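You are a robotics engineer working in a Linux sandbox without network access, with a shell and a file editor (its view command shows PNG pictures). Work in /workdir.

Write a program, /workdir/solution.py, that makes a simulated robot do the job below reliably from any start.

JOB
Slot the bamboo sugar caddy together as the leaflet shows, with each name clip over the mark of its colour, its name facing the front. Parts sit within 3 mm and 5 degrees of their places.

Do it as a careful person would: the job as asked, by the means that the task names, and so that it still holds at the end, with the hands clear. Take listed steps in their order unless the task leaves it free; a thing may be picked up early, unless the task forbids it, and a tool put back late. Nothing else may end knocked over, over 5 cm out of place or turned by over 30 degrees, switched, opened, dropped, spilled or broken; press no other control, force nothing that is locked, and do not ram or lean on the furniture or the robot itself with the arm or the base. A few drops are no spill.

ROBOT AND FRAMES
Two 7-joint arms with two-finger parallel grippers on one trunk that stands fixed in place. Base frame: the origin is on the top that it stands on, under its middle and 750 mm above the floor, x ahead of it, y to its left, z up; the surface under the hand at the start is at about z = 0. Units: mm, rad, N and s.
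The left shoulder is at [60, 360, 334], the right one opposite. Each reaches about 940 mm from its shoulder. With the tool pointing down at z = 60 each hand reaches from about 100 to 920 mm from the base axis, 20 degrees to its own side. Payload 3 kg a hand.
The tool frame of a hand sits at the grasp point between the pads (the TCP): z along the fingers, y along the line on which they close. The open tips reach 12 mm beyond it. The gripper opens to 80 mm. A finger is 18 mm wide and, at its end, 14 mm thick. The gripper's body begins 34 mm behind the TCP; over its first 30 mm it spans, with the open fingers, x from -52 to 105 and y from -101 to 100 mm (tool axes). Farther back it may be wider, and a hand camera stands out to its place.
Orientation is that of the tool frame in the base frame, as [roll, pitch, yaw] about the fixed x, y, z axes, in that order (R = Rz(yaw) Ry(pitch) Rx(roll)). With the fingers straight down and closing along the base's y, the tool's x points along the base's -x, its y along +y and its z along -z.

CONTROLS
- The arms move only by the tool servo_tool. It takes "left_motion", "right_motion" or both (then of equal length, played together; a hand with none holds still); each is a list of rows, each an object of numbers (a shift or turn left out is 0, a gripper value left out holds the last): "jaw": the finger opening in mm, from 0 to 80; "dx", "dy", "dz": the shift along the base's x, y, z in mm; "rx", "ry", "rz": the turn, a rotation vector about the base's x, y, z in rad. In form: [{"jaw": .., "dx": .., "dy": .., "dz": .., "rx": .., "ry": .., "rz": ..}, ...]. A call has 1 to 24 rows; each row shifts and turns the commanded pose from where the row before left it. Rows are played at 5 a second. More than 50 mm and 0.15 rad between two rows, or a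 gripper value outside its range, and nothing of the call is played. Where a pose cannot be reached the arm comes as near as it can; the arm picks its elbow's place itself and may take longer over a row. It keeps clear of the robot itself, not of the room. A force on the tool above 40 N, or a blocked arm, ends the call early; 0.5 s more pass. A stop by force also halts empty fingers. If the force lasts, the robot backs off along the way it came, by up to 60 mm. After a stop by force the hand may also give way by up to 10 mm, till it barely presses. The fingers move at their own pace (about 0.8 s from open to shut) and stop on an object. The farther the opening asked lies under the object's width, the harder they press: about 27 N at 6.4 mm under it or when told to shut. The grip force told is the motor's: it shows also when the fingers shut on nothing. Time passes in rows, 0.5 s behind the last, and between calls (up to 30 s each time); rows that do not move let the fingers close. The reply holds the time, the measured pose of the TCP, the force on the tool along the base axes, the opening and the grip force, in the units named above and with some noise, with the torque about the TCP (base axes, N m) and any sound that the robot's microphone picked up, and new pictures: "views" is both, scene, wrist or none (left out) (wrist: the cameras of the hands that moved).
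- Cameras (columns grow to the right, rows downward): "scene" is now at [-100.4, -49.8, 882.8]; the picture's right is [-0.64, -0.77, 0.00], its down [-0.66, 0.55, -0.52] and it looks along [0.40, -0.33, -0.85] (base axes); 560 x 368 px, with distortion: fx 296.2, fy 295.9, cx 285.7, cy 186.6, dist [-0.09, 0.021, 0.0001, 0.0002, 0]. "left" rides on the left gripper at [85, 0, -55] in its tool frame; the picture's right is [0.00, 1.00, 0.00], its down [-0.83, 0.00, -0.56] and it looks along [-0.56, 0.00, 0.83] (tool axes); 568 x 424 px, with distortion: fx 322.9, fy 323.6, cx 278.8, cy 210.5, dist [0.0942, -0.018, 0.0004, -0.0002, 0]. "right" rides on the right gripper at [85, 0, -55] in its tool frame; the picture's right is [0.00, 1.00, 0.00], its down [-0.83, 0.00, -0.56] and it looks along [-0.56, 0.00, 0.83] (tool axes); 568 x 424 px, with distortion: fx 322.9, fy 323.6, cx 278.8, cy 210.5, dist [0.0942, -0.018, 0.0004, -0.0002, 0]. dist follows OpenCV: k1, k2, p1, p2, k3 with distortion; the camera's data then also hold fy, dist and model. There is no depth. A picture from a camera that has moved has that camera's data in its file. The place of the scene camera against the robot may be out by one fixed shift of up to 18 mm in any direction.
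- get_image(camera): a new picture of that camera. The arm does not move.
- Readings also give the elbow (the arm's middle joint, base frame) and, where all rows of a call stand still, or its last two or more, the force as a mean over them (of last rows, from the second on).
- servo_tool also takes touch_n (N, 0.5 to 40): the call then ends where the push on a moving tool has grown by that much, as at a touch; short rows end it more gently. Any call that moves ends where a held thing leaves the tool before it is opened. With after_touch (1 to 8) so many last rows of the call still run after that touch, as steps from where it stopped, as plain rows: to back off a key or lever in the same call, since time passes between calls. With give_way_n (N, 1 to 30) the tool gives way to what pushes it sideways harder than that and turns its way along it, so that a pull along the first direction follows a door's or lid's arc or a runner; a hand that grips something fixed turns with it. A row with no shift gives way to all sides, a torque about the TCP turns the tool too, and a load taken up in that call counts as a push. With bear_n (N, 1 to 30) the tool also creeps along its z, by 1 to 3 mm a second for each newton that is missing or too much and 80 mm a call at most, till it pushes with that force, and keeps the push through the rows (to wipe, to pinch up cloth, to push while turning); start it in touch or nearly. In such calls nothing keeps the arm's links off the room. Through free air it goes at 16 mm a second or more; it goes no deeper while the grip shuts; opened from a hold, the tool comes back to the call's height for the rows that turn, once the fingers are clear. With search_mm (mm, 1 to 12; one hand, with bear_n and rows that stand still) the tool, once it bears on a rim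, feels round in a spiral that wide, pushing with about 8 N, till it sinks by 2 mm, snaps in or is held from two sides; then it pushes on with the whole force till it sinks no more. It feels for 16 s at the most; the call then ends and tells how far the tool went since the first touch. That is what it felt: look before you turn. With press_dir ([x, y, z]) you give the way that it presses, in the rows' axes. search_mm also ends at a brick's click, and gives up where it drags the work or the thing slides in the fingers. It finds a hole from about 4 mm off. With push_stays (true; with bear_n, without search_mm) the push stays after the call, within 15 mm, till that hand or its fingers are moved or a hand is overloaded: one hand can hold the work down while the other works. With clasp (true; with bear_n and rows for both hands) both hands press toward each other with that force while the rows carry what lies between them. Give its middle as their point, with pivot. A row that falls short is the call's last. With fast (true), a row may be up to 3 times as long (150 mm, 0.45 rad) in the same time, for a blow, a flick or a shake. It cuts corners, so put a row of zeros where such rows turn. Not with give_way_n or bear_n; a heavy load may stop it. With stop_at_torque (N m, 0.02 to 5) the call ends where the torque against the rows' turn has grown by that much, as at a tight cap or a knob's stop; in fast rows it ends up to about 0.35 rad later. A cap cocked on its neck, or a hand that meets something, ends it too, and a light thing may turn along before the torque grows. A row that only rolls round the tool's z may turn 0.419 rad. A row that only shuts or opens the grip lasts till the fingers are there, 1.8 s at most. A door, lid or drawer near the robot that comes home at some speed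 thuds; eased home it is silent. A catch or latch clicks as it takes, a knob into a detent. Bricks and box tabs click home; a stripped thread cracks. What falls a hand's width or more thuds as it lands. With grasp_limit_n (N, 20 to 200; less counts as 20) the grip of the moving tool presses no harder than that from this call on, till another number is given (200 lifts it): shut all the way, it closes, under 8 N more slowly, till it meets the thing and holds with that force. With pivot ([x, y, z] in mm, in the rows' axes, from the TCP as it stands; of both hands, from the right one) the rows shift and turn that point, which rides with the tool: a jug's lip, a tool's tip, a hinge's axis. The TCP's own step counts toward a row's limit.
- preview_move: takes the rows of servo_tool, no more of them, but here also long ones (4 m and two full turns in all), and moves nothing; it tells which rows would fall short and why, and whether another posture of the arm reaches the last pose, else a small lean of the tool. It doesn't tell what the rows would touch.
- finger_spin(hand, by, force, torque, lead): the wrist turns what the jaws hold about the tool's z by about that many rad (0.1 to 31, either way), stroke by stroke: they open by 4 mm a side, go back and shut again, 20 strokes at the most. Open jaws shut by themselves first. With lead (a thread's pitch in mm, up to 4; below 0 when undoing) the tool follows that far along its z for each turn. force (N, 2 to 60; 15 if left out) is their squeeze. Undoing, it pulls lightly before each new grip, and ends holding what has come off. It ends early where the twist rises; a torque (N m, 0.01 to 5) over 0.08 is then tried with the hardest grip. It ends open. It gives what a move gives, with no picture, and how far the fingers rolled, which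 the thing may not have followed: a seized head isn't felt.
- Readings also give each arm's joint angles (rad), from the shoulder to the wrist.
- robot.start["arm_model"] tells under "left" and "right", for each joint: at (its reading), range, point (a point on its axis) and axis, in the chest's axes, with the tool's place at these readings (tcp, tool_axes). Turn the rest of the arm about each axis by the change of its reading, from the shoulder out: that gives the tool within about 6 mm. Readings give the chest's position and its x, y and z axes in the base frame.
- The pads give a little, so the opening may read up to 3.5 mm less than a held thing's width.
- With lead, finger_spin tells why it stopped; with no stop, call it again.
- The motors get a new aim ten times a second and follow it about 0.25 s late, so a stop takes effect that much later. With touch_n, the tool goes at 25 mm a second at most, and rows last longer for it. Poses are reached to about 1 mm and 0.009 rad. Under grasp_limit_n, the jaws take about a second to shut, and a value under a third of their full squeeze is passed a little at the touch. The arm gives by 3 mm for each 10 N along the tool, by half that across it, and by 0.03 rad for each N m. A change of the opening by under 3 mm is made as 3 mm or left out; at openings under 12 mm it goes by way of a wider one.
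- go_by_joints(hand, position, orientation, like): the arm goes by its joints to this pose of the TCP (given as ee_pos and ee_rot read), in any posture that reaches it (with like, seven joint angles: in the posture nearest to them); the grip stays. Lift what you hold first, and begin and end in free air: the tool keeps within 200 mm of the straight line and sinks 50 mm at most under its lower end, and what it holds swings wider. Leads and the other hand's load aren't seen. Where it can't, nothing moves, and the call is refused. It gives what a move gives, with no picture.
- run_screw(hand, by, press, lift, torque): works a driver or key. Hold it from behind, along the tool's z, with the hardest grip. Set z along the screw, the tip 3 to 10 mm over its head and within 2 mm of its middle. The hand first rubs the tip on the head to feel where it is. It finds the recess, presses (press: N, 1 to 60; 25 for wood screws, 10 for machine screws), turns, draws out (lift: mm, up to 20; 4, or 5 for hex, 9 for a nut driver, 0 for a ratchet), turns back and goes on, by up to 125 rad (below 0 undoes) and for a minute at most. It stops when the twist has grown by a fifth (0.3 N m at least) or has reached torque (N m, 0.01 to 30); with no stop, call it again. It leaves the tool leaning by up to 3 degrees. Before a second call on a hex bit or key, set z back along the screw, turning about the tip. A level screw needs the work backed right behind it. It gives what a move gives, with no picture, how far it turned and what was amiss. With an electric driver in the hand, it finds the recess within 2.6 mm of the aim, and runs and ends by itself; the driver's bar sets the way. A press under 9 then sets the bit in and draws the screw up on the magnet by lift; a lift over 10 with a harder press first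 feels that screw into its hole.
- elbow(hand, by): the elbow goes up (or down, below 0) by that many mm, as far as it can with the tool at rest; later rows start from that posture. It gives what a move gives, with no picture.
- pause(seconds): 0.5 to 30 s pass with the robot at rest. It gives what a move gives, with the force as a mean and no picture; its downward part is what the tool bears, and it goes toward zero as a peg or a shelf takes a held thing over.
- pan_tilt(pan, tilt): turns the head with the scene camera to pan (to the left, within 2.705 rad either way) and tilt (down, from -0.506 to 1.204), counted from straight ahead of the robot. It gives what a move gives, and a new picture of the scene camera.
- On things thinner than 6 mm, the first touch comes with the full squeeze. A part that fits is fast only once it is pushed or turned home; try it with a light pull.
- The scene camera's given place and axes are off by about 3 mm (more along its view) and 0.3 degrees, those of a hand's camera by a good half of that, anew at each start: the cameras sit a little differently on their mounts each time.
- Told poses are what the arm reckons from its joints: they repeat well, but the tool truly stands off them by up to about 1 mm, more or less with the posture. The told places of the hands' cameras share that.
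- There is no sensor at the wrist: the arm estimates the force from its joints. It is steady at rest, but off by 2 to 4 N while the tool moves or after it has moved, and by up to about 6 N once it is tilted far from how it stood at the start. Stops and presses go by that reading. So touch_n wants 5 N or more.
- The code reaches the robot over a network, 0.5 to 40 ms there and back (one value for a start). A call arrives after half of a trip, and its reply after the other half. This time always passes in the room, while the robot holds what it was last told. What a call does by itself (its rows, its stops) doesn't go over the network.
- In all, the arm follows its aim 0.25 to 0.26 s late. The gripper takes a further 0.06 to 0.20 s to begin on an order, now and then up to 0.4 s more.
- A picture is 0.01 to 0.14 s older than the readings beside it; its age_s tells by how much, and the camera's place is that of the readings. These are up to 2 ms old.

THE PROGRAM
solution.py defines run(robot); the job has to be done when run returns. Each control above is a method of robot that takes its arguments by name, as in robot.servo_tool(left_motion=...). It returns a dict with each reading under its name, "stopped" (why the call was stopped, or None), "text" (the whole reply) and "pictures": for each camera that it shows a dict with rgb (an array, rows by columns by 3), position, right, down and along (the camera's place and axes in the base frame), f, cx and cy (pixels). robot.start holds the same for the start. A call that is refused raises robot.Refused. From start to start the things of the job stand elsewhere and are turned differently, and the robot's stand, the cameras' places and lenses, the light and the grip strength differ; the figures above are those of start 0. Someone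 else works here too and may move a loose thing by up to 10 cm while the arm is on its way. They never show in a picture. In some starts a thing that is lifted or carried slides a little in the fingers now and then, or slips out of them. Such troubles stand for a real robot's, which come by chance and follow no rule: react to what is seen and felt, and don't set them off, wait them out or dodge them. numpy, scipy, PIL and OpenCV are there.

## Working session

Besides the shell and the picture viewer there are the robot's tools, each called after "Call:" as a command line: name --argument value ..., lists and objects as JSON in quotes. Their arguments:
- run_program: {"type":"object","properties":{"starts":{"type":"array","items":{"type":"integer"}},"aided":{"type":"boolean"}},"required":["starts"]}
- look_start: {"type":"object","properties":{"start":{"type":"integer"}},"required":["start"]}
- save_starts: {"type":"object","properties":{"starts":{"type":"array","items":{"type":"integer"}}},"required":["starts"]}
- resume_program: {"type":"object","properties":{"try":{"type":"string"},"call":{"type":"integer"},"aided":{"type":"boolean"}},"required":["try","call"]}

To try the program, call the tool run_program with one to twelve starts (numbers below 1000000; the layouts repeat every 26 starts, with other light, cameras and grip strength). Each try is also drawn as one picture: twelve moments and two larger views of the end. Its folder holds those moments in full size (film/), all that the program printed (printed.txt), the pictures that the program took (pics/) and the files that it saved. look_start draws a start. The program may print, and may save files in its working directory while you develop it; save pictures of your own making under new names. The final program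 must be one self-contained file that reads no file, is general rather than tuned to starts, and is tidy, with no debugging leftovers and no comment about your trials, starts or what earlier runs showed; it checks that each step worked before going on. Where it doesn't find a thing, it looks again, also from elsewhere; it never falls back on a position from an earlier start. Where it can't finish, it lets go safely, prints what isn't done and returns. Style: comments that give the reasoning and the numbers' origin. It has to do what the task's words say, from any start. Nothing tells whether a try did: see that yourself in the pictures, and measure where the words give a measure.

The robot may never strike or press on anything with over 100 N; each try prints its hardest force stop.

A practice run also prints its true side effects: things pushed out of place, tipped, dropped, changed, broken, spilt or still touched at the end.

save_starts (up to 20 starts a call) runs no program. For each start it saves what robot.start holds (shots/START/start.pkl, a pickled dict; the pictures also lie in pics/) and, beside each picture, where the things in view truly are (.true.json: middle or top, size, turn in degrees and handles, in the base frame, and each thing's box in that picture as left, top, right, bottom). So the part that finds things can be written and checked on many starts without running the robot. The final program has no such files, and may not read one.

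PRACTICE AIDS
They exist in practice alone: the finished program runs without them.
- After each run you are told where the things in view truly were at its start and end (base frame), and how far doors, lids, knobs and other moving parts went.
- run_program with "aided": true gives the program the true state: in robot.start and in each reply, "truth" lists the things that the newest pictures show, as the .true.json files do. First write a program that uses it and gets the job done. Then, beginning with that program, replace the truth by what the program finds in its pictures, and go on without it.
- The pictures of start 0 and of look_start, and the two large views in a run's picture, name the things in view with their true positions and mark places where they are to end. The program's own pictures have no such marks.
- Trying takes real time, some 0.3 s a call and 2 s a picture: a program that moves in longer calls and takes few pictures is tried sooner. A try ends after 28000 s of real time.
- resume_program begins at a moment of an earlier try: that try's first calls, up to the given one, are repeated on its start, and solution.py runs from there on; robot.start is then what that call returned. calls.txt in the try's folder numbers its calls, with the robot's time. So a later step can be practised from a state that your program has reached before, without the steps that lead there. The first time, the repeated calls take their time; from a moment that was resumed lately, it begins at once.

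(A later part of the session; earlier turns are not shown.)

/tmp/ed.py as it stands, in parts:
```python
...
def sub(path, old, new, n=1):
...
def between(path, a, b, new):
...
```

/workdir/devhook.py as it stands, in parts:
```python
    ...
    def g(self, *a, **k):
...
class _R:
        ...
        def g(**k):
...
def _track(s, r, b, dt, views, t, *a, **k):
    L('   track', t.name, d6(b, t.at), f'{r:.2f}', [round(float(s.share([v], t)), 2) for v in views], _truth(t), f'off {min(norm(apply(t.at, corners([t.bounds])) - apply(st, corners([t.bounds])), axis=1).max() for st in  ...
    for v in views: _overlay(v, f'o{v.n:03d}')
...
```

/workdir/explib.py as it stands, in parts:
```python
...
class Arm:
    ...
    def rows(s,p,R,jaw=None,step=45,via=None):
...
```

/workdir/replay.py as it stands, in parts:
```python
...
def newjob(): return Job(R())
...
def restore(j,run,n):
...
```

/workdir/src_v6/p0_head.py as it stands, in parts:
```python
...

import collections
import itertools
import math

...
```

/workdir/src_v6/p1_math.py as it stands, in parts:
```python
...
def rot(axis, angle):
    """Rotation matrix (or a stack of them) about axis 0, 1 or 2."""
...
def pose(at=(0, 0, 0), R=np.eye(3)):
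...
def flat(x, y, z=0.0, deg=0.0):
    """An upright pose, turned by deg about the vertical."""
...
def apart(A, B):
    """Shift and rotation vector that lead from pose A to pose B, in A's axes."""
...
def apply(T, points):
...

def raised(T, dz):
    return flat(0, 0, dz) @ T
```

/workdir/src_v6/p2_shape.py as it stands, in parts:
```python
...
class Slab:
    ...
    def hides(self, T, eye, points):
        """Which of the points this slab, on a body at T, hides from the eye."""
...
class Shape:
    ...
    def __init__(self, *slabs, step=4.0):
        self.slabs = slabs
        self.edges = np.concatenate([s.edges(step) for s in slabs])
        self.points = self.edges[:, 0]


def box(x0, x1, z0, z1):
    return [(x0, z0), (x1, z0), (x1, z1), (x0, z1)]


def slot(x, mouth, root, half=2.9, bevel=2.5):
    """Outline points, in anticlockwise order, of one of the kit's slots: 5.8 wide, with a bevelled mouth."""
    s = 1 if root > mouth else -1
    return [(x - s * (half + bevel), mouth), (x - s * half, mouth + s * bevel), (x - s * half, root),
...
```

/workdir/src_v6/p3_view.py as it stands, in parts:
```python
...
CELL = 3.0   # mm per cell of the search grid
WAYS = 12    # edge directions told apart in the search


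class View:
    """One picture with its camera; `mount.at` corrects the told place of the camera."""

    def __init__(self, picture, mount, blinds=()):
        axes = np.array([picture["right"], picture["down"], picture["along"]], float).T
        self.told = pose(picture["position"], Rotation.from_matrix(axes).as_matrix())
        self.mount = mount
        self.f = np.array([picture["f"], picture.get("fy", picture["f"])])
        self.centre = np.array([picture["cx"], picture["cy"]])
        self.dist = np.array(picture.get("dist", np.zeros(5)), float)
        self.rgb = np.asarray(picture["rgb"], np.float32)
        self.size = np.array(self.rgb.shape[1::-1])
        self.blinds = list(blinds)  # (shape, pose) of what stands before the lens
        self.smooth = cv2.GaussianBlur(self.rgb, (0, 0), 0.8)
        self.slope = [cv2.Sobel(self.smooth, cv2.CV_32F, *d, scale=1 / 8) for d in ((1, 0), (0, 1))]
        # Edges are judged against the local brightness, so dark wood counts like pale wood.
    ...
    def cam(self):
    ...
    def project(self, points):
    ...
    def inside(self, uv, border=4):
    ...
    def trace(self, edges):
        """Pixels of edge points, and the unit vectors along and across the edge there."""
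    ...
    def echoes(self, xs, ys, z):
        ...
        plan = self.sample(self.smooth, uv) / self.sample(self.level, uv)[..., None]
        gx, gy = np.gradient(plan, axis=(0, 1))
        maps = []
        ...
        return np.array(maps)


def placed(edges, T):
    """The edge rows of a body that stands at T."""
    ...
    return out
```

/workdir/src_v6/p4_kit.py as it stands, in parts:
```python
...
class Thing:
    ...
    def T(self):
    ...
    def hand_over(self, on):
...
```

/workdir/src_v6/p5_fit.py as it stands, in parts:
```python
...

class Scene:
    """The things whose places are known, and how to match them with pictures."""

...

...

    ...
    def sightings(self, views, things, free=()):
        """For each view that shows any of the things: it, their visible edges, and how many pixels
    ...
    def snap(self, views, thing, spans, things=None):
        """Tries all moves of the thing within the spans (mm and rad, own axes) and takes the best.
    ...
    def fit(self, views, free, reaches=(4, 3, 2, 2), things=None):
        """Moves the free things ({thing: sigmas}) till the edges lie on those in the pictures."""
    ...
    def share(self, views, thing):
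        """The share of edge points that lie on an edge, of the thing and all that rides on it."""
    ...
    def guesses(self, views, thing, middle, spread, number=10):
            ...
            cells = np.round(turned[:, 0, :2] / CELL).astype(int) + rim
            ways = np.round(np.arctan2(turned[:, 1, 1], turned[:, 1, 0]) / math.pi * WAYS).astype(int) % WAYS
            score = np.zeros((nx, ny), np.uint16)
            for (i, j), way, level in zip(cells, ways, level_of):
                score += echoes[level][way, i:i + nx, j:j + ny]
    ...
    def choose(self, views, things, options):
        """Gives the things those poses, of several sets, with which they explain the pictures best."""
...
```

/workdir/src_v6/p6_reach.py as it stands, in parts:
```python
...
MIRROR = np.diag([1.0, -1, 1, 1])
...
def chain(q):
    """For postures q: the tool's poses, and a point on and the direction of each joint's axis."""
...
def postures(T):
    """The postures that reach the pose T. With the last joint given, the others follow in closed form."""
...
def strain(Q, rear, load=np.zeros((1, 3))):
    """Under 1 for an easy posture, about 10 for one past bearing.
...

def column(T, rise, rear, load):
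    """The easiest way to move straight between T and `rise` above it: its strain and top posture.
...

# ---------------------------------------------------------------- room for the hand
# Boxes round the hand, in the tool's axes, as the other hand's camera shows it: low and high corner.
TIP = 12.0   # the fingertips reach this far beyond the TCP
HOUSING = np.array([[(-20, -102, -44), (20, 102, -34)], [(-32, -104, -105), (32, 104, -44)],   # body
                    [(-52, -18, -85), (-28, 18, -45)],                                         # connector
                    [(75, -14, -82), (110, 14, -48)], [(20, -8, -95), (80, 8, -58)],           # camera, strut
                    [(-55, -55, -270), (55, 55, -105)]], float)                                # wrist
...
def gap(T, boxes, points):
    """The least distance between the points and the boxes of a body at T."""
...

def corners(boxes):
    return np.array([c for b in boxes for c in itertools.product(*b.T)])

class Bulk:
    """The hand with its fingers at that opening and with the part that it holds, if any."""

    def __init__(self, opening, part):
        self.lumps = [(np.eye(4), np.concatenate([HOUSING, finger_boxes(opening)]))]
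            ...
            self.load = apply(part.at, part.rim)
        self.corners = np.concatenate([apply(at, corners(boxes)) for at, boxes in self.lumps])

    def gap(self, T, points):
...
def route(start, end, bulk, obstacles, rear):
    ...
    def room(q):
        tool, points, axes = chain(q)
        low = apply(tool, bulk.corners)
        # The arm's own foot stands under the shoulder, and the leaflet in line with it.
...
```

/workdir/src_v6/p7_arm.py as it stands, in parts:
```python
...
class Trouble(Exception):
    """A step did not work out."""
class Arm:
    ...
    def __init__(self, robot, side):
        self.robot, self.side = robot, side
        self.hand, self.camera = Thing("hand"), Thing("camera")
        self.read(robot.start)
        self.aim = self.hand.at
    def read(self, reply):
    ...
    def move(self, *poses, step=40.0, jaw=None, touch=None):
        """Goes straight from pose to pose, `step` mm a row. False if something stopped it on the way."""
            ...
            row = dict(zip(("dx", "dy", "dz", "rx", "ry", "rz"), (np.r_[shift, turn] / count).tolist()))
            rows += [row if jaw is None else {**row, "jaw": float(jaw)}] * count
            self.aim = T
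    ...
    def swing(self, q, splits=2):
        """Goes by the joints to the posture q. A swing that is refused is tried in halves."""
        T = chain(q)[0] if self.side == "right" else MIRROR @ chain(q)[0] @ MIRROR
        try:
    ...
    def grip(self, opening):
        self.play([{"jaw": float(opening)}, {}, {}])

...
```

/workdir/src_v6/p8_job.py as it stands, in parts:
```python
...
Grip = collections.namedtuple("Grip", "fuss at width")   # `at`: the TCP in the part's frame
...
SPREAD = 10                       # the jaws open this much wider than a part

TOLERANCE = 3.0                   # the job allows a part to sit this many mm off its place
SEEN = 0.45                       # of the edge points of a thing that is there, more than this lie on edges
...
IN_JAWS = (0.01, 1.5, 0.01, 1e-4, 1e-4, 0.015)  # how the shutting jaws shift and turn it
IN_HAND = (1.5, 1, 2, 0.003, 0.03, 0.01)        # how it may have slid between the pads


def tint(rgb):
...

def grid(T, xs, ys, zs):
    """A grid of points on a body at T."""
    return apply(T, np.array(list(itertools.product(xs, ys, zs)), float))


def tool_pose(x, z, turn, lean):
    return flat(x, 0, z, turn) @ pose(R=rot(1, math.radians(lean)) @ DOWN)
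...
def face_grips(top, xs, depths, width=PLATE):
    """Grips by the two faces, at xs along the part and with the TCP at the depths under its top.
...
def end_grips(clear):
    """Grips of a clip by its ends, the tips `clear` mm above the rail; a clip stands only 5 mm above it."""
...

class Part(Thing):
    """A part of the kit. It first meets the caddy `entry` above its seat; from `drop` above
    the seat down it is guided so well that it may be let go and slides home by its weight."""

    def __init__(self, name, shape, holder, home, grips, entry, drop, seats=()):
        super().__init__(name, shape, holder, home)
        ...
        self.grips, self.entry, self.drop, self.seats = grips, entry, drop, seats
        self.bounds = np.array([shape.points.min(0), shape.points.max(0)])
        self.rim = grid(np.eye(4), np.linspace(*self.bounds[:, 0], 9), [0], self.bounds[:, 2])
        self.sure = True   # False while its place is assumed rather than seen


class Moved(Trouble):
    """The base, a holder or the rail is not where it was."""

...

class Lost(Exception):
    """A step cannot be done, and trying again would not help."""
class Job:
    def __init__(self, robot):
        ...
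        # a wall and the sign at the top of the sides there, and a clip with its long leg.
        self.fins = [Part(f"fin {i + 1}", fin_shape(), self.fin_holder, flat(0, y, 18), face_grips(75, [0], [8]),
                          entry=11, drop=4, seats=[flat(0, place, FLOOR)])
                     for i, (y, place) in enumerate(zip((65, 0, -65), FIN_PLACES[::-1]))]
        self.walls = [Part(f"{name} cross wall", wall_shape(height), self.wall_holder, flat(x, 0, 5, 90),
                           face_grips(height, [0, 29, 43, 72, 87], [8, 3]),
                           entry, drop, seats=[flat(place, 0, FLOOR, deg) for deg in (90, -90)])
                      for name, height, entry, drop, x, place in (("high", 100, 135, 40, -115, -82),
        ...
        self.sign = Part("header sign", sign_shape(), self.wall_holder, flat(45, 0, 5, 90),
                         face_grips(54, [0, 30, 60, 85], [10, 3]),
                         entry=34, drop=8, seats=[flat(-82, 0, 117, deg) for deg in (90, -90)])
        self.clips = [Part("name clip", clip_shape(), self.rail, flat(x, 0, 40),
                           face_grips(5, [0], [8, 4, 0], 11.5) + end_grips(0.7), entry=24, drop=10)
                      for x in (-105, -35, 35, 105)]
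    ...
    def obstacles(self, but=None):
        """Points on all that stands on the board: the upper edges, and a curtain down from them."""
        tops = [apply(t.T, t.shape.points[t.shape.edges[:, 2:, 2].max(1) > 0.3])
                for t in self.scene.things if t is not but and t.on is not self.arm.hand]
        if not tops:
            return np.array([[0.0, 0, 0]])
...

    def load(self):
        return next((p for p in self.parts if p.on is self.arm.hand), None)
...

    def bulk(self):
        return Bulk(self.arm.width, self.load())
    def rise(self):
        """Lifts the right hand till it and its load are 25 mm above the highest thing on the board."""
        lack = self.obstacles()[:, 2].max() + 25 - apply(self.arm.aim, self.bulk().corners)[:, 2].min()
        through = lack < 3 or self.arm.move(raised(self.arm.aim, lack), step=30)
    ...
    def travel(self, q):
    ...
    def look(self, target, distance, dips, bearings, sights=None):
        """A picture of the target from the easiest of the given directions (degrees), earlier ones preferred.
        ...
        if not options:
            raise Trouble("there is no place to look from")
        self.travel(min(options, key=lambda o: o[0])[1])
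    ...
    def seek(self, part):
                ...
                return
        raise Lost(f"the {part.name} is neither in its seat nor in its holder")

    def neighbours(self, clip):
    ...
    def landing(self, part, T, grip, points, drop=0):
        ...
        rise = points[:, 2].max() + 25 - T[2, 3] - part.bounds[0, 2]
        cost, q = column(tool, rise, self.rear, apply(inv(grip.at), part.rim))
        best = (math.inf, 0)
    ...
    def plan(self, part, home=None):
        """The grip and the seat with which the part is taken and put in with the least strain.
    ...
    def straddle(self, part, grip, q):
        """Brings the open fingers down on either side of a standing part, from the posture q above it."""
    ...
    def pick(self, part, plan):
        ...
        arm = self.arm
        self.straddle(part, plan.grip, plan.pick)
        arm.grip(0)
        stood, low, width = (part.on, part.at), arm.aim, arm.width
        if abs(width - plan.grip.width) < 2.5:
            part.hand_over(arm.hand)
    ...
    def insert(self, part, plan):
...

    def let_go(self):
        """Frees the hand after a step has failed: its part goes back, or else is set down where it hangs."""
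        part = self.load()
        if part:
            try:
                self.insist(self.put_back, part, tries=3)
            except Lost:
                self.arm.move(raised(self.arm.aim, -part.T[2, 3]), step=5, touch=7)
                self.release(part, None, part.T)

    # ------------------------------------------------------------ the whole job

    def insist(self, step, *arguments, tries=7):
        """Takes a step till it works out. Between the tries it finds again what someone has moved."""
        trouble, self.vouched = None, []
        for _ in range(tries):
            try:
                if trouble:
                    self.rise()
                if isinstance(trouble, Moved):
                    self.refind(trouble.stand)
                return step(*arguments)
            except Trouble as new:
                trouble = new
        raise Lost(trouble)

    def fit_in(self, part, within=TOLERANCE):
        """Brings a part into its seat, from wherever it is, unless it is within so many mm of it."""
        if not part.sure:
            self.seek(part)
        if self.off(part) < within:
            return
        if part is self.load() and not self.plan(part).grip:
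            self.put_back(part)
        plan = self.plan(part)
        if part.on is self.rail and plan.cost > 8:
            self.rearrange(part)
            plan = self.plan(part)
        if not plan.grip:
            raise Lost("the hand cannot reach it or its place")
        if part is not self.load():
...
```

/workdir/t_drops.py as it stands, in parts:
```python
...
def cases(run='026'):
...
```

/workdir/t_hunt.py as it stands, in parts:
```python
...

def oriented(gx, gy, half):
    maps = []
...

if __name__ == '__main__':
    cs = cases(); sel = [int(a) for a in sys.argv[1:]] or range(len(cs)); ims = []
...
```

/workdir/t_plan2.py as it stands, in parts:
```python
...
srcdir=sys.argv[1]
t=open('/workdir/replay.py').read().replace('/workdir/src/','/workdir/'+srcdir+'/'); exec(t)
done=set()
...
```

```bash
cd /workdir && cat /tmp/ed.py && cat > /tmp/e1.py <<'E'
exec(open('/tmp/ed.py').read())
P='/workdir/src/'
# ---- math
sub(P+'p1_math.py', '''def raised(T, dz):
    return flat(0, 0, dz) @ T''', '''def raised(T, dz):
    return flat(0, 0, dz) @ T


def grid(T, xs, ys, zs):
    """A grid of points on a body at T."""
    return apply(T, np.array(list(itertools.product(xs, ys, zs)), float))


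def frames(ways):
    """Rotations whose x axes are the given unit vectors."""
    side = np.cross(ways, (0.48, 0.6, 0.64))   # any direction will do that no edge of a part has
    side /= norm(side, axis=-1, keepdims=True)
    return np.stack([ways, side, np.cross(ways, side)], -1)''')
sub(P+'p8_job.py', '''def grid(T, xs, ys, zs):
    """A grid of points on a body at T."""
    return apply(T, np.array(list(itertools.product(xs, ys, zs)), float))


''', '')
# ---- shape
sub(P+'p2_shape.py', '''        self.points = self.edges[:, 0]
''', '''        self.points = self.edges[:, 0]
        self.bounds = np.array([self.points.min(0), self.points.max(0)])

    def leeway(self):
        """For each edge point, how far the edges in line with it go on, in the direction where that is less."""
        to = self.points - self.points[:, None]
        along = np.einsum("ijk,ik->ij", to, self.edges[:, 1])
        along[(to ** 2).sum(2) - along ** 2 > 0.1] = 0
        return np.minimum(along.max(1), -along.min(1))
''')
sub(P+'p8_job.py', "self.bounds = np.array([shape.points.min(0), shape.points.max(0)])", "self.bounds = shape.bounds")
# ---- view
sub(P+'p3_view.py', '''WAYS = 12    # edge directions told apart in the search

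''', '''WAYS = 12    # edge directions told apart in the search


def edge_maps(gx, gy, half):
    """For each direction, how much of such an edge (0 to 1) the colour slopes show; a half at the slope `half`."""
    maps = []
    for angle in np.arange(WAYS) * math.pi / WAYS:
        c, s = math.cos(angle), math.sin(angle)
        contrast = np.maximum(norm(gy * c - gx * s, axis=2) - 2 * norm(gx * c + gy * s, axis=2), 0)
        maps.append(contrast ** 2 / (contrast ** 2 + half ** 2))
    return maps


def way_of(direction):
    """Which of the edge maps holds edges of that direction."""
    return np.round(np.arctan2(direction[..., 1], direction[..., 0]) / math.pi * WAYS).astype(int) % WAYS

''')
between(P+'p3_view.py', '        gx, gy = np.gradient(plan, axis=(0, 1))', 'def placed(', '''        return np.array([cv2.dilate((100 * self.inside(uv) * echo).astype(np.uint8), np.ones((2, 2), np.uint8))
                         for echo in edge_maps(*np.gradient(plan, axis=(0, 1)), 0.06)])


class Clues:
    """The edges in a picture that the known ones do not account for."""

    def __init__(self, view, known):
        self.view, self.eye = view, view.cam[:3, 3]
        uv, along, _ = view.trace(known)
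        maps = edge_maps(*[s / view.level[..., None] for s in view.slope], 0.04)
        for centre, way in zip(np.round(uv).astype(int).tolist(), way_of(along)):
            for near in (way - 1, way, way + 1):
                cv2.circle(maps[near % WAYS], centre, 3, 0, -1)
        # Widened to about 3 pixels either way, which is what the steps of the search leave open.
        self.maps = np.array([cv2.blur(cv2.dilate(m, np.ones((3, 3), np.uint8)), (4, 4)) for m in maps])

    def rate(self, points, ways):
        """How much of an edge (0 to 1) lies at each of the points, along its direction."""
        uv = self.view.project(points)
        u, v = np.moveaxis(np.clip(uv + 0.5, 0, self.view.size - 1).astype(int), -1, 0)
        return self.maps[way_of(self.view.project(points + ways) - uv), v, u] * self.view.inside(uv)

    def strokes(self):
        """For each straight stretch of edge, 20 pixels or longer, the rays from the eye to its ends."""
        view = self.view
        grey = 255 * np.sqrt(view.rgb.mean(2) / view.rgb.max())   # the root brings out what is in the shade
        ends = cv2.createLineSegmentDetector().detect(grey.astype(np.uint8))[0].reshape(-1, 2, 2)
        ends = (ends[norm(ends[:, 0] - ends[:, 1], axis=1) > 20] - view.centre) / view.f
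        ends = cv2.undistortPoints(ends.reshape(-1, 1, 2), np.eye(3), view.dist).reshape(-1, 2, 2)
        rays = np.insert(ends, 2, 1, axis=2) @ view.cam[:3, :3].T
        points = self.eye + np.linspace(rays[:, 0], rays[:, 1], 12, axis=1)
        return rays[self.rate(points, 0.01 * np.diff(rays, axis=1)).mean(1) > 0.3]


''')
sub(P+'p5_fit.py', "ways = np.round(np.arctan2(turned[:, 1, 1], turned[:, 1, 0]) / math.pi * WAYS).astype(int) % WAYS\n            score", "score")
sub(P+'p5_fit.py', "zip(cells, ways, level_of)", "zip(cells, way_of(turned[:, 1]), level_of)")
sub(P+'p5_fit.py', '''MOUNT = ''', '''FALLEN = (8, 8, 8, 0.1, 0.1, 0.1)              # it lies or leans anyhow
MOUNT = ''')
sub(P+'p5_fit.py', '''class Scene:
''', '''def stray_edges(clues, middle, spread, longest, number=16):
    """Straight edges in space that all pictures show and nothing known has: middle, direction and length."""
    heights, found, best = np.array(list(itertools.product(range(0, 181, 4), repeat=2))), [], []
    for clue in clues:
        for rays in clue.strokes():
            # Each end lies somewhere on its ray, below the top of the finished caddy; the other pictures tell where.
            ends = clue.eye + rays * ((heights - clue.eye[2]) / np.minimum(rays[:, 2], -1e-3))[..., None]
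            ends = ends[(norm(ends.mean(1)[:, :2] - middle, axis=1) < spread)
                        & (norm(ends[:, 1] - ends[:, 0], axis=1) < longest)]
            if len(ends):
                lengths = norm(ends[:, 1] - ends[:, 0], axis=1)
                ways, points = np.diff(ends, axis=1) / lengths[:, None, None], np.linspace(*ends.swapaxes(0, 1), 12, axis=1)
                score = sum(c.rate(points, ways).mean(1) for c in clues)
                i = score.argmax()
                found.append((score[i] * lengths[i] ** 0.25, ends[i].mean(0), ways[i, 0], lengths[i]))
    for _, at, way, length in sorted(found, key=lambda f: -f[0]):
        if len(best) < number and all(abs(way @ w) < 0.99 or norm(np.cross(at - a, w)) > 7 for a, w, _ in best):
            best.append((at, way, length))
    return best


def hinge(clues, shape, anchors, at, way):
    """The best score and pose of a shape that has one of the edge points `anchors` at `at`, its edge along `way`."""
    rolls = np.concatenate([frames(s * way) @ rot(0, np.radians(np.arange(0, 360, 6))) for s in (1, -1)])
    R = rolls[:, None] @ frames(anchors[:, 1]).swapaxes(1, 2)
    shifts, R = (at - (R @ anchors[:, 0, :, None])[..., 0]).reshape(-1, 3), R.reshape(-1, 3, 3)
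    edges = np.random.default_rng(0).permutation(shape.edges)
    for count, keep in ((16, 1000), (150, 1)):   # a few edge points sift the poses, and many choose from the rest
        points, ways, face_a, face_b = np.einsum("nij,pkj->knpi", R, edges[:count], optimize=True)
        points = points + shifts[:, None]
        # A tenth of an edge is found anywhere by chance, and nothing lies under the counter's top.
        score = sum(((c.rate(points, ways) - 0.1) * (np.maximum(face_a @ (c.eye - at), face_b @ (c.eye - at)) > 0)).sum(1)
                    for c in clues) - 1000 * (points[..., 2].min(1) < -5)
        top = np.argsort(-score)[:keep]
        R, shifts = R[top], shifts[top]
    return score.max(), pose(shifts[0], R[0])


class Scene:
''')
open(P+'p5_fit.py','a').write('''
    def settle(self, views, thing, poses):
        """Fits a fallen thing, starting from each of the poses. Only slots or legs tell which way round it lies."""
        middle, options = pose(thing.shape.bounds.mean(0)), []
        for at, signs in itertools.product(poses, ((1, 1, 1), (1, -1, -1), (-1, 1, -1), (-1, -1, 1))):
            thing.at = at @ middle @ pose(R=np.diag(signs)) @ inv(middle)
            self.fit(views, {thing: FALLEN}, (7, 5))
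            self.snap(views, thing, (3, 4, 4, 0, 0, 0))
            self.fit(views, {thing: FALLEN})
            options.append([thing.at])
        self.choose(views, [thing], options)

    def hunt(self, views, thing, middle, spread):
        """Finds a thing, however it lies, within `spread` of `middle` (x, y), by swinging it round stray edges."""
        self.things.remove(thing)
        clues = [Clues(view, edges) for view, edges, _ in self.sightings(views, self.things)]
        self.things.append(thing)
        shape, leeway = thing.shape, thing.shape.leeway()
        finds = [hinge(clues, shape, shape.edges[leeway >= min(length / 2 - 6, leeway.max())], at, way)
                 for at, way, length in stray_edges(clues, middle, spread, 2 * leeway.max() + 16)]
        self.settle(views, thing, [T for _, T in sorted(finds, key=lambda f: -f[0])[:4]] or [thing.at])
''')
E
python3 /tmp/e1.py && python3 - <<'E'
s=open('/workdir/t_hunt.py').read()
a=s.index('def oriented'); b=s.index("if __name__")
s=s[:a]+'''def hunt(scene, views, part, middle, v):
    scene.things.append(part); t=time.time(); scene.hunt(views, part, middle, 130 + part.bounds[1,0]); print(f'{time.time()-t:.0f}s', end=' ')
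    return scene.share(views, part)
'''+s[b:]
open('/workdir/t_hunt2.py','w').write(s)
E
(timeout 570 python3 t_hunt2.py 0 1 2 3 4 5 7 9 10 11 12 13 16 17 > /tmp/a.txt 2>&1 &  timeout 570 python3 t_hunt2.py 18 19 21 22 23 24 25 26 27 29 30 31 32 > /tmp/b.txt 2>&1; wait); cat /tmp/a.txt /tmp/b.txt
```

```text
import re
def sub(path, old, new, n=1):
    s = open(path).read(); assert s.count(old) == n, (s.count(old), old); open(path, 'w').write(s.replace(old, new))
def between(path, a, b, new):
    s = open(path).read(); i = s.index(a); k = s.index(b, i) if b else len(s); open(path, 'w').write(s[:i] + new + s[k:])
39s 0 high cross wall share 0.71 err [ 0.8 -0.7 -0.3] tilt 34/34 yaw -105/75.0 OK
36s 1 middle cross wall share 0.78 err [ 0.3 -0.6 -0.4] tilt 90/90 yaw 85/85.0 OK
41s 2 low cross wall share 0.77 err [-0.1  0.3 -0. ] tilt 0/0 yaw 91/91.0 OK
36s 3 header sign share 0.68 err [ 0.6  0.  -0.6] tilt 0/0 yaw 85/85.0 OK
39s 4 high cross wall share 0.80 err [ 0.9 -1.1 -0.4] tilt 103/103 yaw 176/-4.0 OK
38s 5 middle cross wall share 0.80 err [ 1.  -0.5 -0.3] tilt 98/97 yaw -144/36.0 OK
37s 7 high cross wall share 0.66 err [ 0.4  0.2 -0.4] tilt 19/19 yaw -179/1.0 OK
25s 9 low cross wall share 0.90 err [ 0.9 -0.2 -1.3] tilt 90/90 yaw 89/89.0 OK
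29s 10 fin 1 share 0.71 err [-0.4 -0.8 -0.3] tilt 0/0 yaw -1/179.0 OK
23s 11 fin 2 share 0.59 err [-0.6  0.1 -0.6] tilt 88/90 yaw -20/160.0 OK
20s 12 fin 3 share 0.68 err [-0.9 -1.5 -0.7] tilt 91/90 yaw -2/178.0 OK
25s 13 high cross wall share 0.77 err [ 1.8 -0.  -0.1] tilt 61/59 yaw -90/90.0 OK
20s 16 fin 1 share 0.70 err [ 0.6 -0.3  0.3] tilt 39/39 yaw 1/-179.0 OK
18s 17 fin 3 share 0.70 err [ 0.8 -0.2  0.3] tilt 22/22 yaw 4/-176.0 OK
16s 18 name clip share 0.36 err [ 60.8 137.4  85.9] tilt 84/90 yaw -13/94.0 BAD
21s 19 name clip share 0.70 err [ 0.1 -0.9  0.1] tilt 92/90 yaw -72/109.0 OK
16s 21 name clip share 0.72 err [-0.2 -1.1  1.4] tilt 99/90 yaw 75/75.0 BAD
25s 22 high cross wall share 0.82 err [-0.7 -0.3  0.3] tilt 96/96 yaw -22/-22.0 OK
34s 23 middle cross wall share 0.79 err [-0.4 -0.  -0.1] tilt 90/90 yaw -169/11.0 OK
31s 24 low cross wall share 0.85 err [-0.7  0.2 -0.5] tilt 91/90 yaw -86/94.0 OK
33s 25 header sign share 0.54 err [-119.6  254.6  -24.6] tilt 68/71 yaw 90/0.0 BAD
18s 26 name clip share 0.55 err [ 0.5 -0.3  8.3] tilt 174/180 yaw 89/88.0 BAD
17s 27 name clip share 0.78 err [-0.5  0.4 -0.4] tilt 89/90 yaw 98/98.0 OK
17s 29 name clip share 0.63 err [-0.5 -0.  -0.8] tilt 1/180 yaw 107/107.0 BAD
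35s 30 high cross wall share 0.66 err [-1.1  0.6 -0. ] tilt 0/0 yaw -95/85.0 OK
26s 31 low cross wall share 0.77 err [-0.   0.7  0.1] tilt 1/0 yaw -88/92.0 OK
30s 32 header sign share 0.68 err [-0.3  1.1 -1.4] tilt 89/90 yaw 82/82.0 OK
```

```bash
cd /workdir && cat > /tmp/e2.py <<'E'
exec(open('/tmp/ed.py').read())
P='/workdir/src/'
R=P+'p6_reach.py'
between(R, 'def column(', '# ---------------------------------------------------------------- room for the hand', '''def column(T, shift, rear, load):
    """The easiest way to move straight between T and T shifted: its strain, and the posture at the shifted end.

    The servo spreads a move over the joints with the least turning, so that is what is followed here.
    """
    Q, ends = postures(T), postures(pose(shift) @ T)
    if not len(Q) or not len(ends):
        return math.inf, None
    Q = Q[np.argsort(strain(Q, rear, load))[:24]]
    worst, steps = strain(Q, rear, load), int(norm(shift) / 20) + 1
    for _ in range(steps):
        tool, points, axes = chain(Q)
        J = np.concatenate([np.cross(axes, tool[:, None, :3, 3] - points), axes], 2).swapaxes(1, 2)
        Q = Q + np.linalg.pinv(J)[..., :3] @ shift / steps
        worst = np.maximum(worst, strain(Q, rear, load))
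    best = worst.argmin()
    return worst[best], ends[norm(ends - Q[best], axis=1).argmin()]


''')
between(R, 'def corners(', 'class Bulk', '''def filled(boxes):
    """Points that fill the boxes, 12 mm apart at most."""
    return np.concatenate([grid(np.eye(4), *[np.linspace(a, b, int(abs(b - a) / 12) + 2) for a, b in box.T])
                           for box in boxes])


''')
sub(R, "def __init__(self, opening, part):", "def __init__(self, opening, part=None):")
sub(R, "self.corners = np.concatenate([apply(at, corners(boxes)) for at, boxes in self.lumps])", "self.points = np.concatenate([apply(at, filled(boxes)) for at, boxes in self.lumps])")
sub(R, "apply(tool, bulk.corners)", "apply(tool, bulk.points)")
A=P+'p7_arm.py'
sub(A, '''        self.robot, self.side = robot, side
''', '''        self.robot, self.side = robot, side
        self.mirror = MIRROR if side == "left" else np.eye(4)
''')
sub(A, '''T = chain(q)[0] if self.side == "right" else MIRROR @ chain(q)[0] @ MIRROR''', '''T = self.mirror @ chain(q)[0] @ self.mirror''')
sub(A, '''{**row, "jaw": float(jaw)}''', '''{**row, "jaw": min(float(jaw), 80)}''')
sub(A, '''[{"jaw": float(opening)}, {}, {}]''', '''[{"jaw": min(float(opening), 80)}, {}, {}]''')

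J=P+'p8_job.py'
sub(J, '''TOLERANCE = 3.0 ''', '''MEETING = (450, 50, 380)          # where a part goes from hand to hand: over the counter, and high above its things
ASIDE = np.array([0, -300.0, 0])  # how far from there the right hand has room to turn; the left one's place is mirrored
BACK = flat(0, 0, -60)            # where a hand waits before it takes a part from the other, in its own axes

TOLERANCE = 3.0 ''')
sub(J, '''IN_HAND = (1.5, 1, 2, 0.003, 0.03, 0.01)        # how it may have slid between the pads
''', '''IN_HAND = (1.5, 1, 2, 0.003, 0.03, 0.01)        # how it may have slid between the pads
ASKEW = (3, 3, 3, 0.03, 0.03, 0.03)             # how far off it may be after a fall or in a makeshift grip
''')
sub(J, '''class Part(Thing):
''', '''def rim_grips(shape, width):
    """Makeshift grips by the two faces, from every direction that the part itself leaves open."""
    (x0, _, z0), (x1, _, z1) = shape.bounds
    slab, grips = shape.slabs[0], []
    for spot in grid(np.eye(4), np.linspace(x0 + 8, x1 - 8, 9), [0], np.linspace(z0 + 8, z1 - 8, int((z1 - z0) / 20) + 2)):
        if slab.hides(np.eye(4), spot + (0, 50, 0), np.array([spot - (0, 50, 0)]))[0]:
            fuss = 10 + (norm(spot - shape.bounds.mean(0)) / 50) ** 2
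            grips += [Grip(fuss, tool_pose(*spot[::2], turn, lean), width)
                      for lean in range(0, 360, 20) for turn in (0, 180)]
    return [grip for grip in grips if gap(grip.at, HOUSING, shape.points) > 8]


def cross_grips(spans, leans=(0, 10, 20, 30)):
    """Makeshift grips of a plate that lies flat, across the spans (x, lower z, upper z) from either face.

    The tips reach the plate's middle plane. Leaning, they hold it only with their corners.
    """
    return [Grip(12 + (x / 50) ** 2 + (lean / 15) ** 2,
                 pose((x, 0, (z0 + z1) / 2), rot(0, side * math.pi / 2)) @ tool_pose(0, 0, turn, way * lean)
                 @ flat(9 * math.tan(math.radians(way * lean)), 0, -TIP), z1 - z0)
            for x, z0, z1 in spans for lean in leans for way in ((1, -1) if lean else (1,))
            for side in (1, -1) for turn in (0, 180)]


def wall_grips(height):
    """Across a wall between its slots or, if the jaws are too narrow for that, with a tip's corner in a slot."""
    if height < 80:
        return cross_grips([(side * x, 0, height) for x in (29, 87, 104) for side in (1, -1)])
    return cross_grips([(0, height / 2, height)], [45])


class Part(Thing):
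''')
sub(J, '''def __init__(self, name, shape, holder, home, grips, entry, drop, seats=()):''', '''def __init__(self, name, shape, holder, home, grips, across, entry, drop, seats=()):''')
sub(J, '''        self.bounds = shape.bounds
''', '''        self.makeshifts = rim_grips(shape, grips[0].width) + across
        self.bounds = shape.bounds
''')
sub(J, '''        self.sure = True   # False while its place is assumed rather than seen
''', '''        self.sure = True       # False while its place is assumed rather than seen
        self.grip = None       # the grip with which it was last taken to be fitted
        self.awkward = False   # whether it is held with a makeshift grip
        self.last = None       # where (x, y) it left the fingers, if it did
''')
sub(J, '''face_grips(75, [0], [8]),
                          entry=11''', '''face_grips(75, [0], [8]),
                          cross_grips([(0, 0, 75), (82, 0, 50)]), entry=11''')
sub(J, '''face_grips(height, [0, 29, 43, 72, 87], [8, 3]),
''', '''face_grips(height, [0, 29, 43, 72, 87], [8, 3]), wall_grips(height),
''')
sub(J, '''face_grips(54, [0, 30, 60, 85], [10, 3]),
''', '''face_grips(54, [0, 30, 60, 85], [10, 3]), cross_grips([(x, 0, 54) for x in range(-100, 101, 25)]),
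''')
sub(J, '''+ end_grips(0.7), entry=24''', '''+ end_grips(0.7), [], entry=24''')
between(J, '''        tops = [apply(t.T, t.shape.points[''', '''        if not tops:''', '''        edges = [placed(t.shape.edges, t.T) for t in self.scene.things
                 if t is not but and t.on not in (self.arm.hand, self.lookout.hand)]
        tops = [rows[rows[:, 2:, 2].max(1) > 0.3, 0] for rows in edges]
''')
between(J, '''    def load(self):''', '''    def bulk(self):''', '''    def load(self, arm=None):
        return next((p for p in self.parts if p.on is (arm or self.arm).hand), None)

    def feel(self):
        """Makes sure that the fingers still have their part, if any, between them."""
        for arm in (self.arm, self.lookout):
            part = self.load(arm)
            if part and arm.width < 2:
                part.last = apply(part.T, part.bounds.mean(0))[:2]
                part.on, part.at, part.sure, part.awkward = part.holder, part.home, False, False
                raise Trouble("it has slipped from the fingers")

''')
sub(J, "apply(self.arm.aim, self.bulk().corners)", "apply(self.arm.aim, self.bulk().points)")
sub(J, '''        raise Lost(f"the {part.name} is neither in its seat nor in its holder")
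''', '''        self.hunt(part)

    def hunt(self, part):
        """Looks from all round for a part that has fallen: where it was lost, then by its holder and the caddy."""
        for middle in [m for m in (part.last, part.holder.T[:2, 3], self.base.T[:2, 3]) if m is not None]:
            part.on, part.at, views = part.holder, part.home, []
            for bearing in range(0, 360, 90):
                with contextlib.suppress(Unreachable):
                    views.append(self.look((*middle, 30), 380, (65, 73), bearing + np.array([0, 25, -25])))
            part.on, part.at, part.views = None, part.T, views
            self.scene.hunt(views, part, middle, 130 + part.bounds[1, 0])
            # A search of all poses finds more by chance than a fit does, so it needs a tenth more.
            part.sure = self.scene.share(views, part) > SEEN + 0.1
            if part.sure:
                part.last = apply(part.T, part.bounds.mean(0))[:2]
                return
        raise Lost(f"the {part.name} is nowhere to be seen")
''')
sub(J, '''raise Trouble("there is no place to look from")''', '''raise Unreachable("there is no place to look from")''')
sub(J, '''class Lost(Exception):''', '''class Unreachable(Trouble):
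    """No posture of the arm will do."""


class Lost(Exception):''')
sub(P+'p0_head.py', "import collections\n", "import collections\nimport contextlib\n")
sub(J, "column(tool, rise, self.rear,", "column(tool, (0, 0, rise), self.rear,")
sub(J, '''        self.straddle(part, plan.grip, plan.pick)
        arm.grip(0)
''', '''        self.straddle(part, plan.grip, plan.pick)
        part.grip = plan.grip
        arm.grip(0)
''')
between(J, '''    def let_go(self):''', '''    # ------------------------------------------------------------ the whole job''', '''    def let_go(self):
        """Frees the hands after a step has failed: a part goes back, or else is set down where it hangs."""
        part = self.load()
        if part and not part.awkward:
            with contextlib.suppress(Lost):
                self.insist(self.put_back, part, tries=3)
        for arm in (self.arm, self.lookout):
            if part := self.load(arm):
                arm.move(raised(arm.aim, -part.T[2, 3] - 100), step=5, touch=7)
                arm.grip(arm.width + SPREAD)
                part.hand_over(None)
                arm.move(raised(arm.aim @ BACK, 60), step=15)

    # ------------------------------------------------------------ a part that has fallen

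    def shareable(self, part, grip):
        """The makeshift grips that leave room for another hand with that grip, the hands 45 degrees apart or more."""
        other = apply(grip.at, Bulk(grip.width + SPREAD).points)
        hand = Bulk(part.makeshifts[0].width + SPREAD)
        return [g for g in part.makeshifts
                if g.width == part.makeshifts[0].width and g.at[:3, 2] @ grip.at[:3, 2] < 0.7 and hand.gap(g.at, other) > 6]

    def plan_fetch(self, part):
        """The easiest grip on a fallen part, the direction from which the hand comes, and the posture above that."""
        others, points = self.obstacles(but=part), self.obstacles()
        top, floor = points[:, 2].max(), apply(part.T, part.shape.points)[:, 2].min()
        others, points = (p[norm(p[:, :2] - part.last, axis=1) < 350] for p in (others, points))
        go_betweens, best = self.shareable(part, part.grip), (40, None, None, None)
        for grip in sorted(part.grips + part.makeshifts, key=lambda g: g.fuss):
            tool, hand = part.T @ grip.at, Bulk(min(grip.width + SPREAD, 80))
            if grip.fuss >= best[0] or tool[2, 2] > -0.2 or gap(grip.at, HOUSING, part.shape.points) < 6:
                continue
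            # The fingers slide along the faces that they are to grip, as straight from above as these allow.
            way = np.array([0, 0, 1]) - tool[2, 1] * tool[:3, 1] - 0.2 * tool[:3, 2]
            way /= norm(way)
            above = pose(45 * way) @ tool
            # The body keeps above the holders' tops, which are 26 high; the tips above what the part rests on.
            if (apply(tool, filled(HOUSING))[:, 2].min() < 30 or apply(tool, hand.points)[:, 2].min() < floor - 1
                    or gap(tool, HOUSING, others) < 4 or hand.gap(tool, others) < 0.5 or hand.gap(above, points) < 3):
                continue
            load = apply(inv(grip.at), part.rim)
            (down, q), (up, _) = (column(T, (0, 0, top + 25 - floor), self.rear, load) for T in (above, tool))
            cost = grip.fuss + max(down, up) + max(2.5 - hand.gap(tool, others), 0)
            usual = any(grip is g for g in part.grips)
            if cost < best[0] and (usual or any(g is h for g in self.shareable(part, grip) for h in go_betweens)):
                best = (cost, grip, way, q)
        if not best[1]:
            raise Lost(f"the hand cannot get at the {part.name} where it has fallen")
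        return best[1:]

    def fetch(self, part):
        """Picks up a part from where it has fallen."""
        arm, (grip, way, q) = self.arm, self.plan_fetch(part)
        self.travel(q)
        part.sure = False
        if arm.move(pose(45 * way) @ part.T @ grip.at, step=25, jaw=grip.width + SPREAD):
            self.scene.fit([*part.views, arm.view()], {part: ASKEW}, (7, 5, 3, 2))
            tool = part.T @ grip.at
            arm.move(pose(20 * way) @ tool, tool, step=5, touch=7)
            if (arm.hand.T - tool)[:3, 3] @ way < 2:
                if grip.width > 20:   # across the part, the tips go on down to what it lies on
                    arm.move(pose(-5 * way) @ tool, step=1.5, touch=5)
                arm.grip(0)
                if abs(arm.width - grip.width) < 2.5:
                    part.hand_over(arm.hand)
                    part.sure, part.awkward = True, all(grip is not g for g in part.grips)
                    arm.move(raised(arm.aim, 28), step=7)
                    return self.rise()
                arm.grip(grip.width + SPREAD)
            arm.move(pose(45 * way) @ tool, step=10)
        for grips in (part.grips, part.makeshifts):
            grips[:] = [g._replace(fuss=g.fuss + 5) if g is grip else g for g in grips]
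        raise Trouble("the fingers get no hold of it")

    def plan_meeting(self, part, giver, taker, grips):
        """The part's pose at the meeting, the taker's grip, and the posture aside from which either arm comes."""
        def way_in(arm, tool, load):
            # Each hand points toward the other's side, so that the arms keep to their own, and stays high up.
            T = arm.mirror @ tool @ arm.mirror
            if T[1, 2] < 0.25 or apply(tool, Bulk(80).points)[:, 2].min() < 220:
                return math.inf, None
            return column(T, ASIDE, self.rear, apply(arm.mirror @ inv(tool) @ at, part.rim) if load else np.zeros((1, 3)))

        def parts_freely(leaving, tool, staying, other):
            """Whether the hand at `tool`, opened, can back off and move aside from the other one and the part."""
            points = np.concatenate([apply(other, Bulk(staying).points), apply(at, filled(part.bounds[None]))])
            hand, aside = Bulk(80 if leaving > 20 else 30), np.sign(-tool[1, 2]) * np.array([0, 1, 0])
            return all(hand.gap(pose(s * aside) @ tool @ BACK, points) > 15 for s in range(0, 400, 25))

        hold, meetings, options = inv(part.at), [], []
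        for R in Rotation.random(400, 0).as_matrix():
            at = pose(MEETING - R @ part.bounds.mean(0), R)
            meetings.append((*way_in(giver, at @ hold, True), at))
        for cost, q, at in sorted(meetings, key=lambda m: m[0])[:60]:
            for grip in sorted(grips, key=lambda g: g.fuss)[:30]:
                more, q_taker = way_in(taker, at @ grip.at @ BACK, True)
                options.append((grip.fuss + cost + more, cost + more, at, grip, q, q_taker))
        for _, cost, at, grip, q, q_taker in sorted(options, key=lambda o: o[0]):
            if (cost < 20 and parts_freely(grip.width, at @ grip.at, giver.width, at @ hold)
                    and parts_freely(giver.width, at @ hold, grip.width, at @ grip.at)):
                return at, grip, {giver: q, taker: q_taker}
        raise Lost(f"the hands cannot pass the {part.name} between them")

    def pass_on(self, part, giver, taker, grips):
        """Passes a part from one hand to the other. Each turns on its own side and then comes straight across."""
        at, grip, aside = self.plan_meeting(part, giver, taker, grips)
        self.travel(aside[self.arm])
        self.lookout.swing(aside[self.lookout])
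        try:
            giver.move(at @ inv(part.at))
            taker.move(at @ grip.at @ BACK, jaw=grip.width + 2 * SPREAD)
            self.feel()
            self.scene.fit([giver.view(taker), taker.view(giver)], {part: ASKEW}, (14, 9, 6, 4, 3))
            tool = part.T @ grip.at
            taker.move(tool @ flat(0, 0, -35), tool, step=5, touch=7)
            if norm(apart(tool, taker.hand.T)[:3]) < 3:
                taker.grip(0)
                if abs(taker.width - grip.width) < 2.5:
                    part.on, part.at = taker.hand, inv(grip.at)
            empty = giver if part.on is taker.hand else taker
            empty.grip(empty.width + 2 * SPREAD)
            empty.move(empty.aim @ BACK, step=10)
        finally:
            for arm in (giver, taker):
                arm.move(pose(apply(arm.mirror, ASIDE)) @ arm.aim)
        self.feel()
        if part.on is not taker.hand:
            raise Trouble("the other hand gets no hold of it")

    def regrip(self, part):
        """Changes from a makeshift grip to the one for fitting, by way of the left hand."""
        if part.on is self.arm.hand:
            now = self.shareable(part, Grip(0, inv(part.at), self.arm.width))
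            self.pass_on(part, self.arm, self.lookout,
                         [g for g in self.shareable(part, part.grip) if any(g is h for h in now)])
        self.pass_on(part, self.lookout, self.arm, [part.grip])
        part.awkward = False

''')
sub(J, '''        if part is self.load() and not self.plan(part).grip:
''', '''        if part.on is None:
            self.fetch(part)
        if part.awkward:
            self.regrip(part)
        if part is self.load() and not self.plan(part).grip:
''')
E
python3 /tmp/e2.py && sed -i 's/corners(\[t.bounds\])/t.rim/g' devhook.py && cat > t_fetch.py <<'E'
from t_drops import *
known = pickle.load(open('/tmp/known.pkl', 'rb')); cs = cases()
for i in [int(a) for a in sys.argv[1:]] or sorted(known):
    c = cs[i]; t0=time.time(); j = newjob(); restore(j, c['run'], c['ns'][0]); t1=time.time()
    al = [j.base, j.wall_holder, j.fin_holder, j.rail, j.arm.hand] + j.parts
    for k in range(i):   # earlier parts count as fitted
        if cs[k]['run'] == c['run']:
            t = al[cs[k]['key']]
            if t.seats: t.on = j.base; t.at = t.seats[0]; j.scene.things.append(t)
    part = al[c['key']]; j.scene.things.append(part)
    part.grip = j.plan(part).grip
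    part.on = None; part.at = known[i]; part.last = apply(part.T, part.bounds.mean(0))[:2]
    msg = f"{i} {c['name']} tilt {c['truth']['tilt']} z {c['truth']['foot_top_z']} n {len(part.makeshifts)}:"
    try:
        t2=time.time(); grip, way, q = j.plan_fetch(part)
        usual = any(grip is g for g in part.grips)
        msg += f" {'usual' if usual else 'odd'} w {grip.width} fuss {grip.fuss:.1f} at {grip.at[:3,3].round()} z {grip.at[:3,2].round(1)} strain {strain(q[None], j.rear)[0]:.1f} {time.time()-t2:.0f}s"
        part.on, part.at, j.arm.width = j.arm.hand, inv(grip.at), grip.width
        if usual: msg += f' plan {j.plan(part).cost:.1f}'
        else:
            t2=time.time(); now = j.shareable(part, grip); gs = [g for g in j.shareable(part, part.grip) if any(g is h for h in now)]
            at, g2, qs = j.plan_meeting(part, j.arm, j.lookout, gs)
            msg += f"\n     {len(gs)} left at {g2.at[:3,3].round()} z {g2.at[:3,2].round(1)} strains {[round(float(strain(q[None], j.rear)[0]),1) for q in qs.values()]}"
            part.on, part.at, j.lookout.width = j.lookout.hand, inv(g2.at), g2.width
            at, g3, qs = j.plan_meeting(part, j.lookout, j.arm, [part.grip])
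            msg += f" back strains {[round(float(strain(q[None], j.rear)[0]),1) for q in qs.values()]} {time.time()-t2:.0f}s"
    except Lost as e: msg += f' LOST {e}'
    print(msg, f'(init {t1-t0:.1f}s)', flush=True)
E
(timeout 570 python3 t_fetch.py 0 1 2 3 4 5 7 9 10 11 > /tmp/a.txt 2>&1 &  timeout 570 python3 t_fetch.py 12 13 16 17 22 23 24 30 31 32 > /tmp/b.txt 2>&1; wait); cat /tmp/a.txt /tmp/b.txt
```

```text
0 high cross wall tilt 34 z [26.0, 111.0] n 246: odd w 5.0 fuss 15.3 at [-107.    0.   92.] z [ 0.6 -0.  -0.8] strain 2.8 20s
     109 left at [27.  0. 22.] z [ 0. -0.  1.] strains [0.2, 0.7] back strains [0.2, 0.7] 21s (init 2.8s)
1 middle cross wall tilt 90 z [26.0, 31.0] n 386: LOST the hand cannot get at the middle cross wall where it has fallen (init 2.7s)
2 low cross wall tilt 0 z [74.0, 124.0] n 374: usual w 5.0 fuss 0.0 at [ 0.  0. 42.] z [ 0.  0. -1.] strain 0.0 2s plan 1.4 (init 2.7s)
3 header sign tilt 0 z [26.0, 80.0] n 470: usual w 5.0 fuss 0.0 at [ 0.  0. 44.] z [ 0.  0. -1.] strain 0.0 2s plan 40.0 (init 2.7s)
4 high cross wall tilt 103 z [30.0, 119.0] n 246: odd w 50.0 fuss 21.0 at [ 2. 15. 75.] z [-0.7 -0.7 -0. ] strain 1.3 2s
     88 left at [-27.   0.   8.] z [ 0.3 -0.   0.9] strains [0.2, 0.7] back strains [0.8, 1.1] 15s (init 2.6s)
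5 middle cross wall tilt 97 z [25.0, 82.0] n 386: odd w 75 fuss 14.1 at [-30.  12.  38.] z [ 0.3 -0.9 -0. ] strain 0.0 4s
     87 left at [27.  0.  8.] z [ 0. -0.  1.] strains [0.2, 0.3] back strains [0.7, 1.1] 14s (init 2.6s)
7 high cross wall tilt 19 z [24.0, 120.0] n 246: odd w 5.0 fuss 15.3 at [-107.    0.   92.] z [ 0.9 -0.  -0.5] strain 0.0 8s
     108 left at [27.  0. 22.] z [ 0. -0.  1.] strains [0.3, 0.7] back strains [0.7, 1.1] 21s (init 2.7s)
9 low cross wall tilt 90 z [26.0, 31.0] n 374: LOST the hand cannot get at the low cross wall where it has fallen (init 3.0s)
10 fin 1 tilt 0 z [8.0, 119.0] n 239: odd w 5.0 fuss 13.0 at [87.  0. 44.] z [ 0.  0. -1.] strain 0.0 3s LOST the hands cannot pass the fin 1 between them (init 2.6s)
11 fin 2 tilt 90 z [24.0, 29.0] n 239: LOST the hand cannot get at the fin 2 where it has fallen (init 2.7s)
12 fin 3 tilt 90 z [26.0, 31.0] n 239: odd w 75 fuss 12.0 at [ 0. 12. 38.] z [ 0. -1. -0.] strain 0.0 1s
     70 left at [44.  0. -3.] z [-0.6  0.   0.8] strains [0.5, 0.1] back strains [0.5, 0.3] 15s (init 2.9s)
13 high cross wall tilt 59 z [26.0, 82.0] n 246: LOST the hand cannot get at the high cross wall where it has fallen (init 2.8s)
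16 fin 1 tilt 39 z [22.0, 113.0] n 239: LOST the hand cannot get at the fin 1 where it has fallen (init 2.8s)
17 fin 3 tilt 22 z [26.0, 131.0] n 239: LOST the hand cannot get at the fin 3 where it has fallen (init 2.4s)
Traceback (most recent call last):
  File "/workdir/t_fetch.py", line 12, in <module>
    part.on = None; part.at = known[i]; part.last = apply(part.T, part.bounds.mean(0))[:2]
                              ~~~~~^^^
KeyError: 22
```

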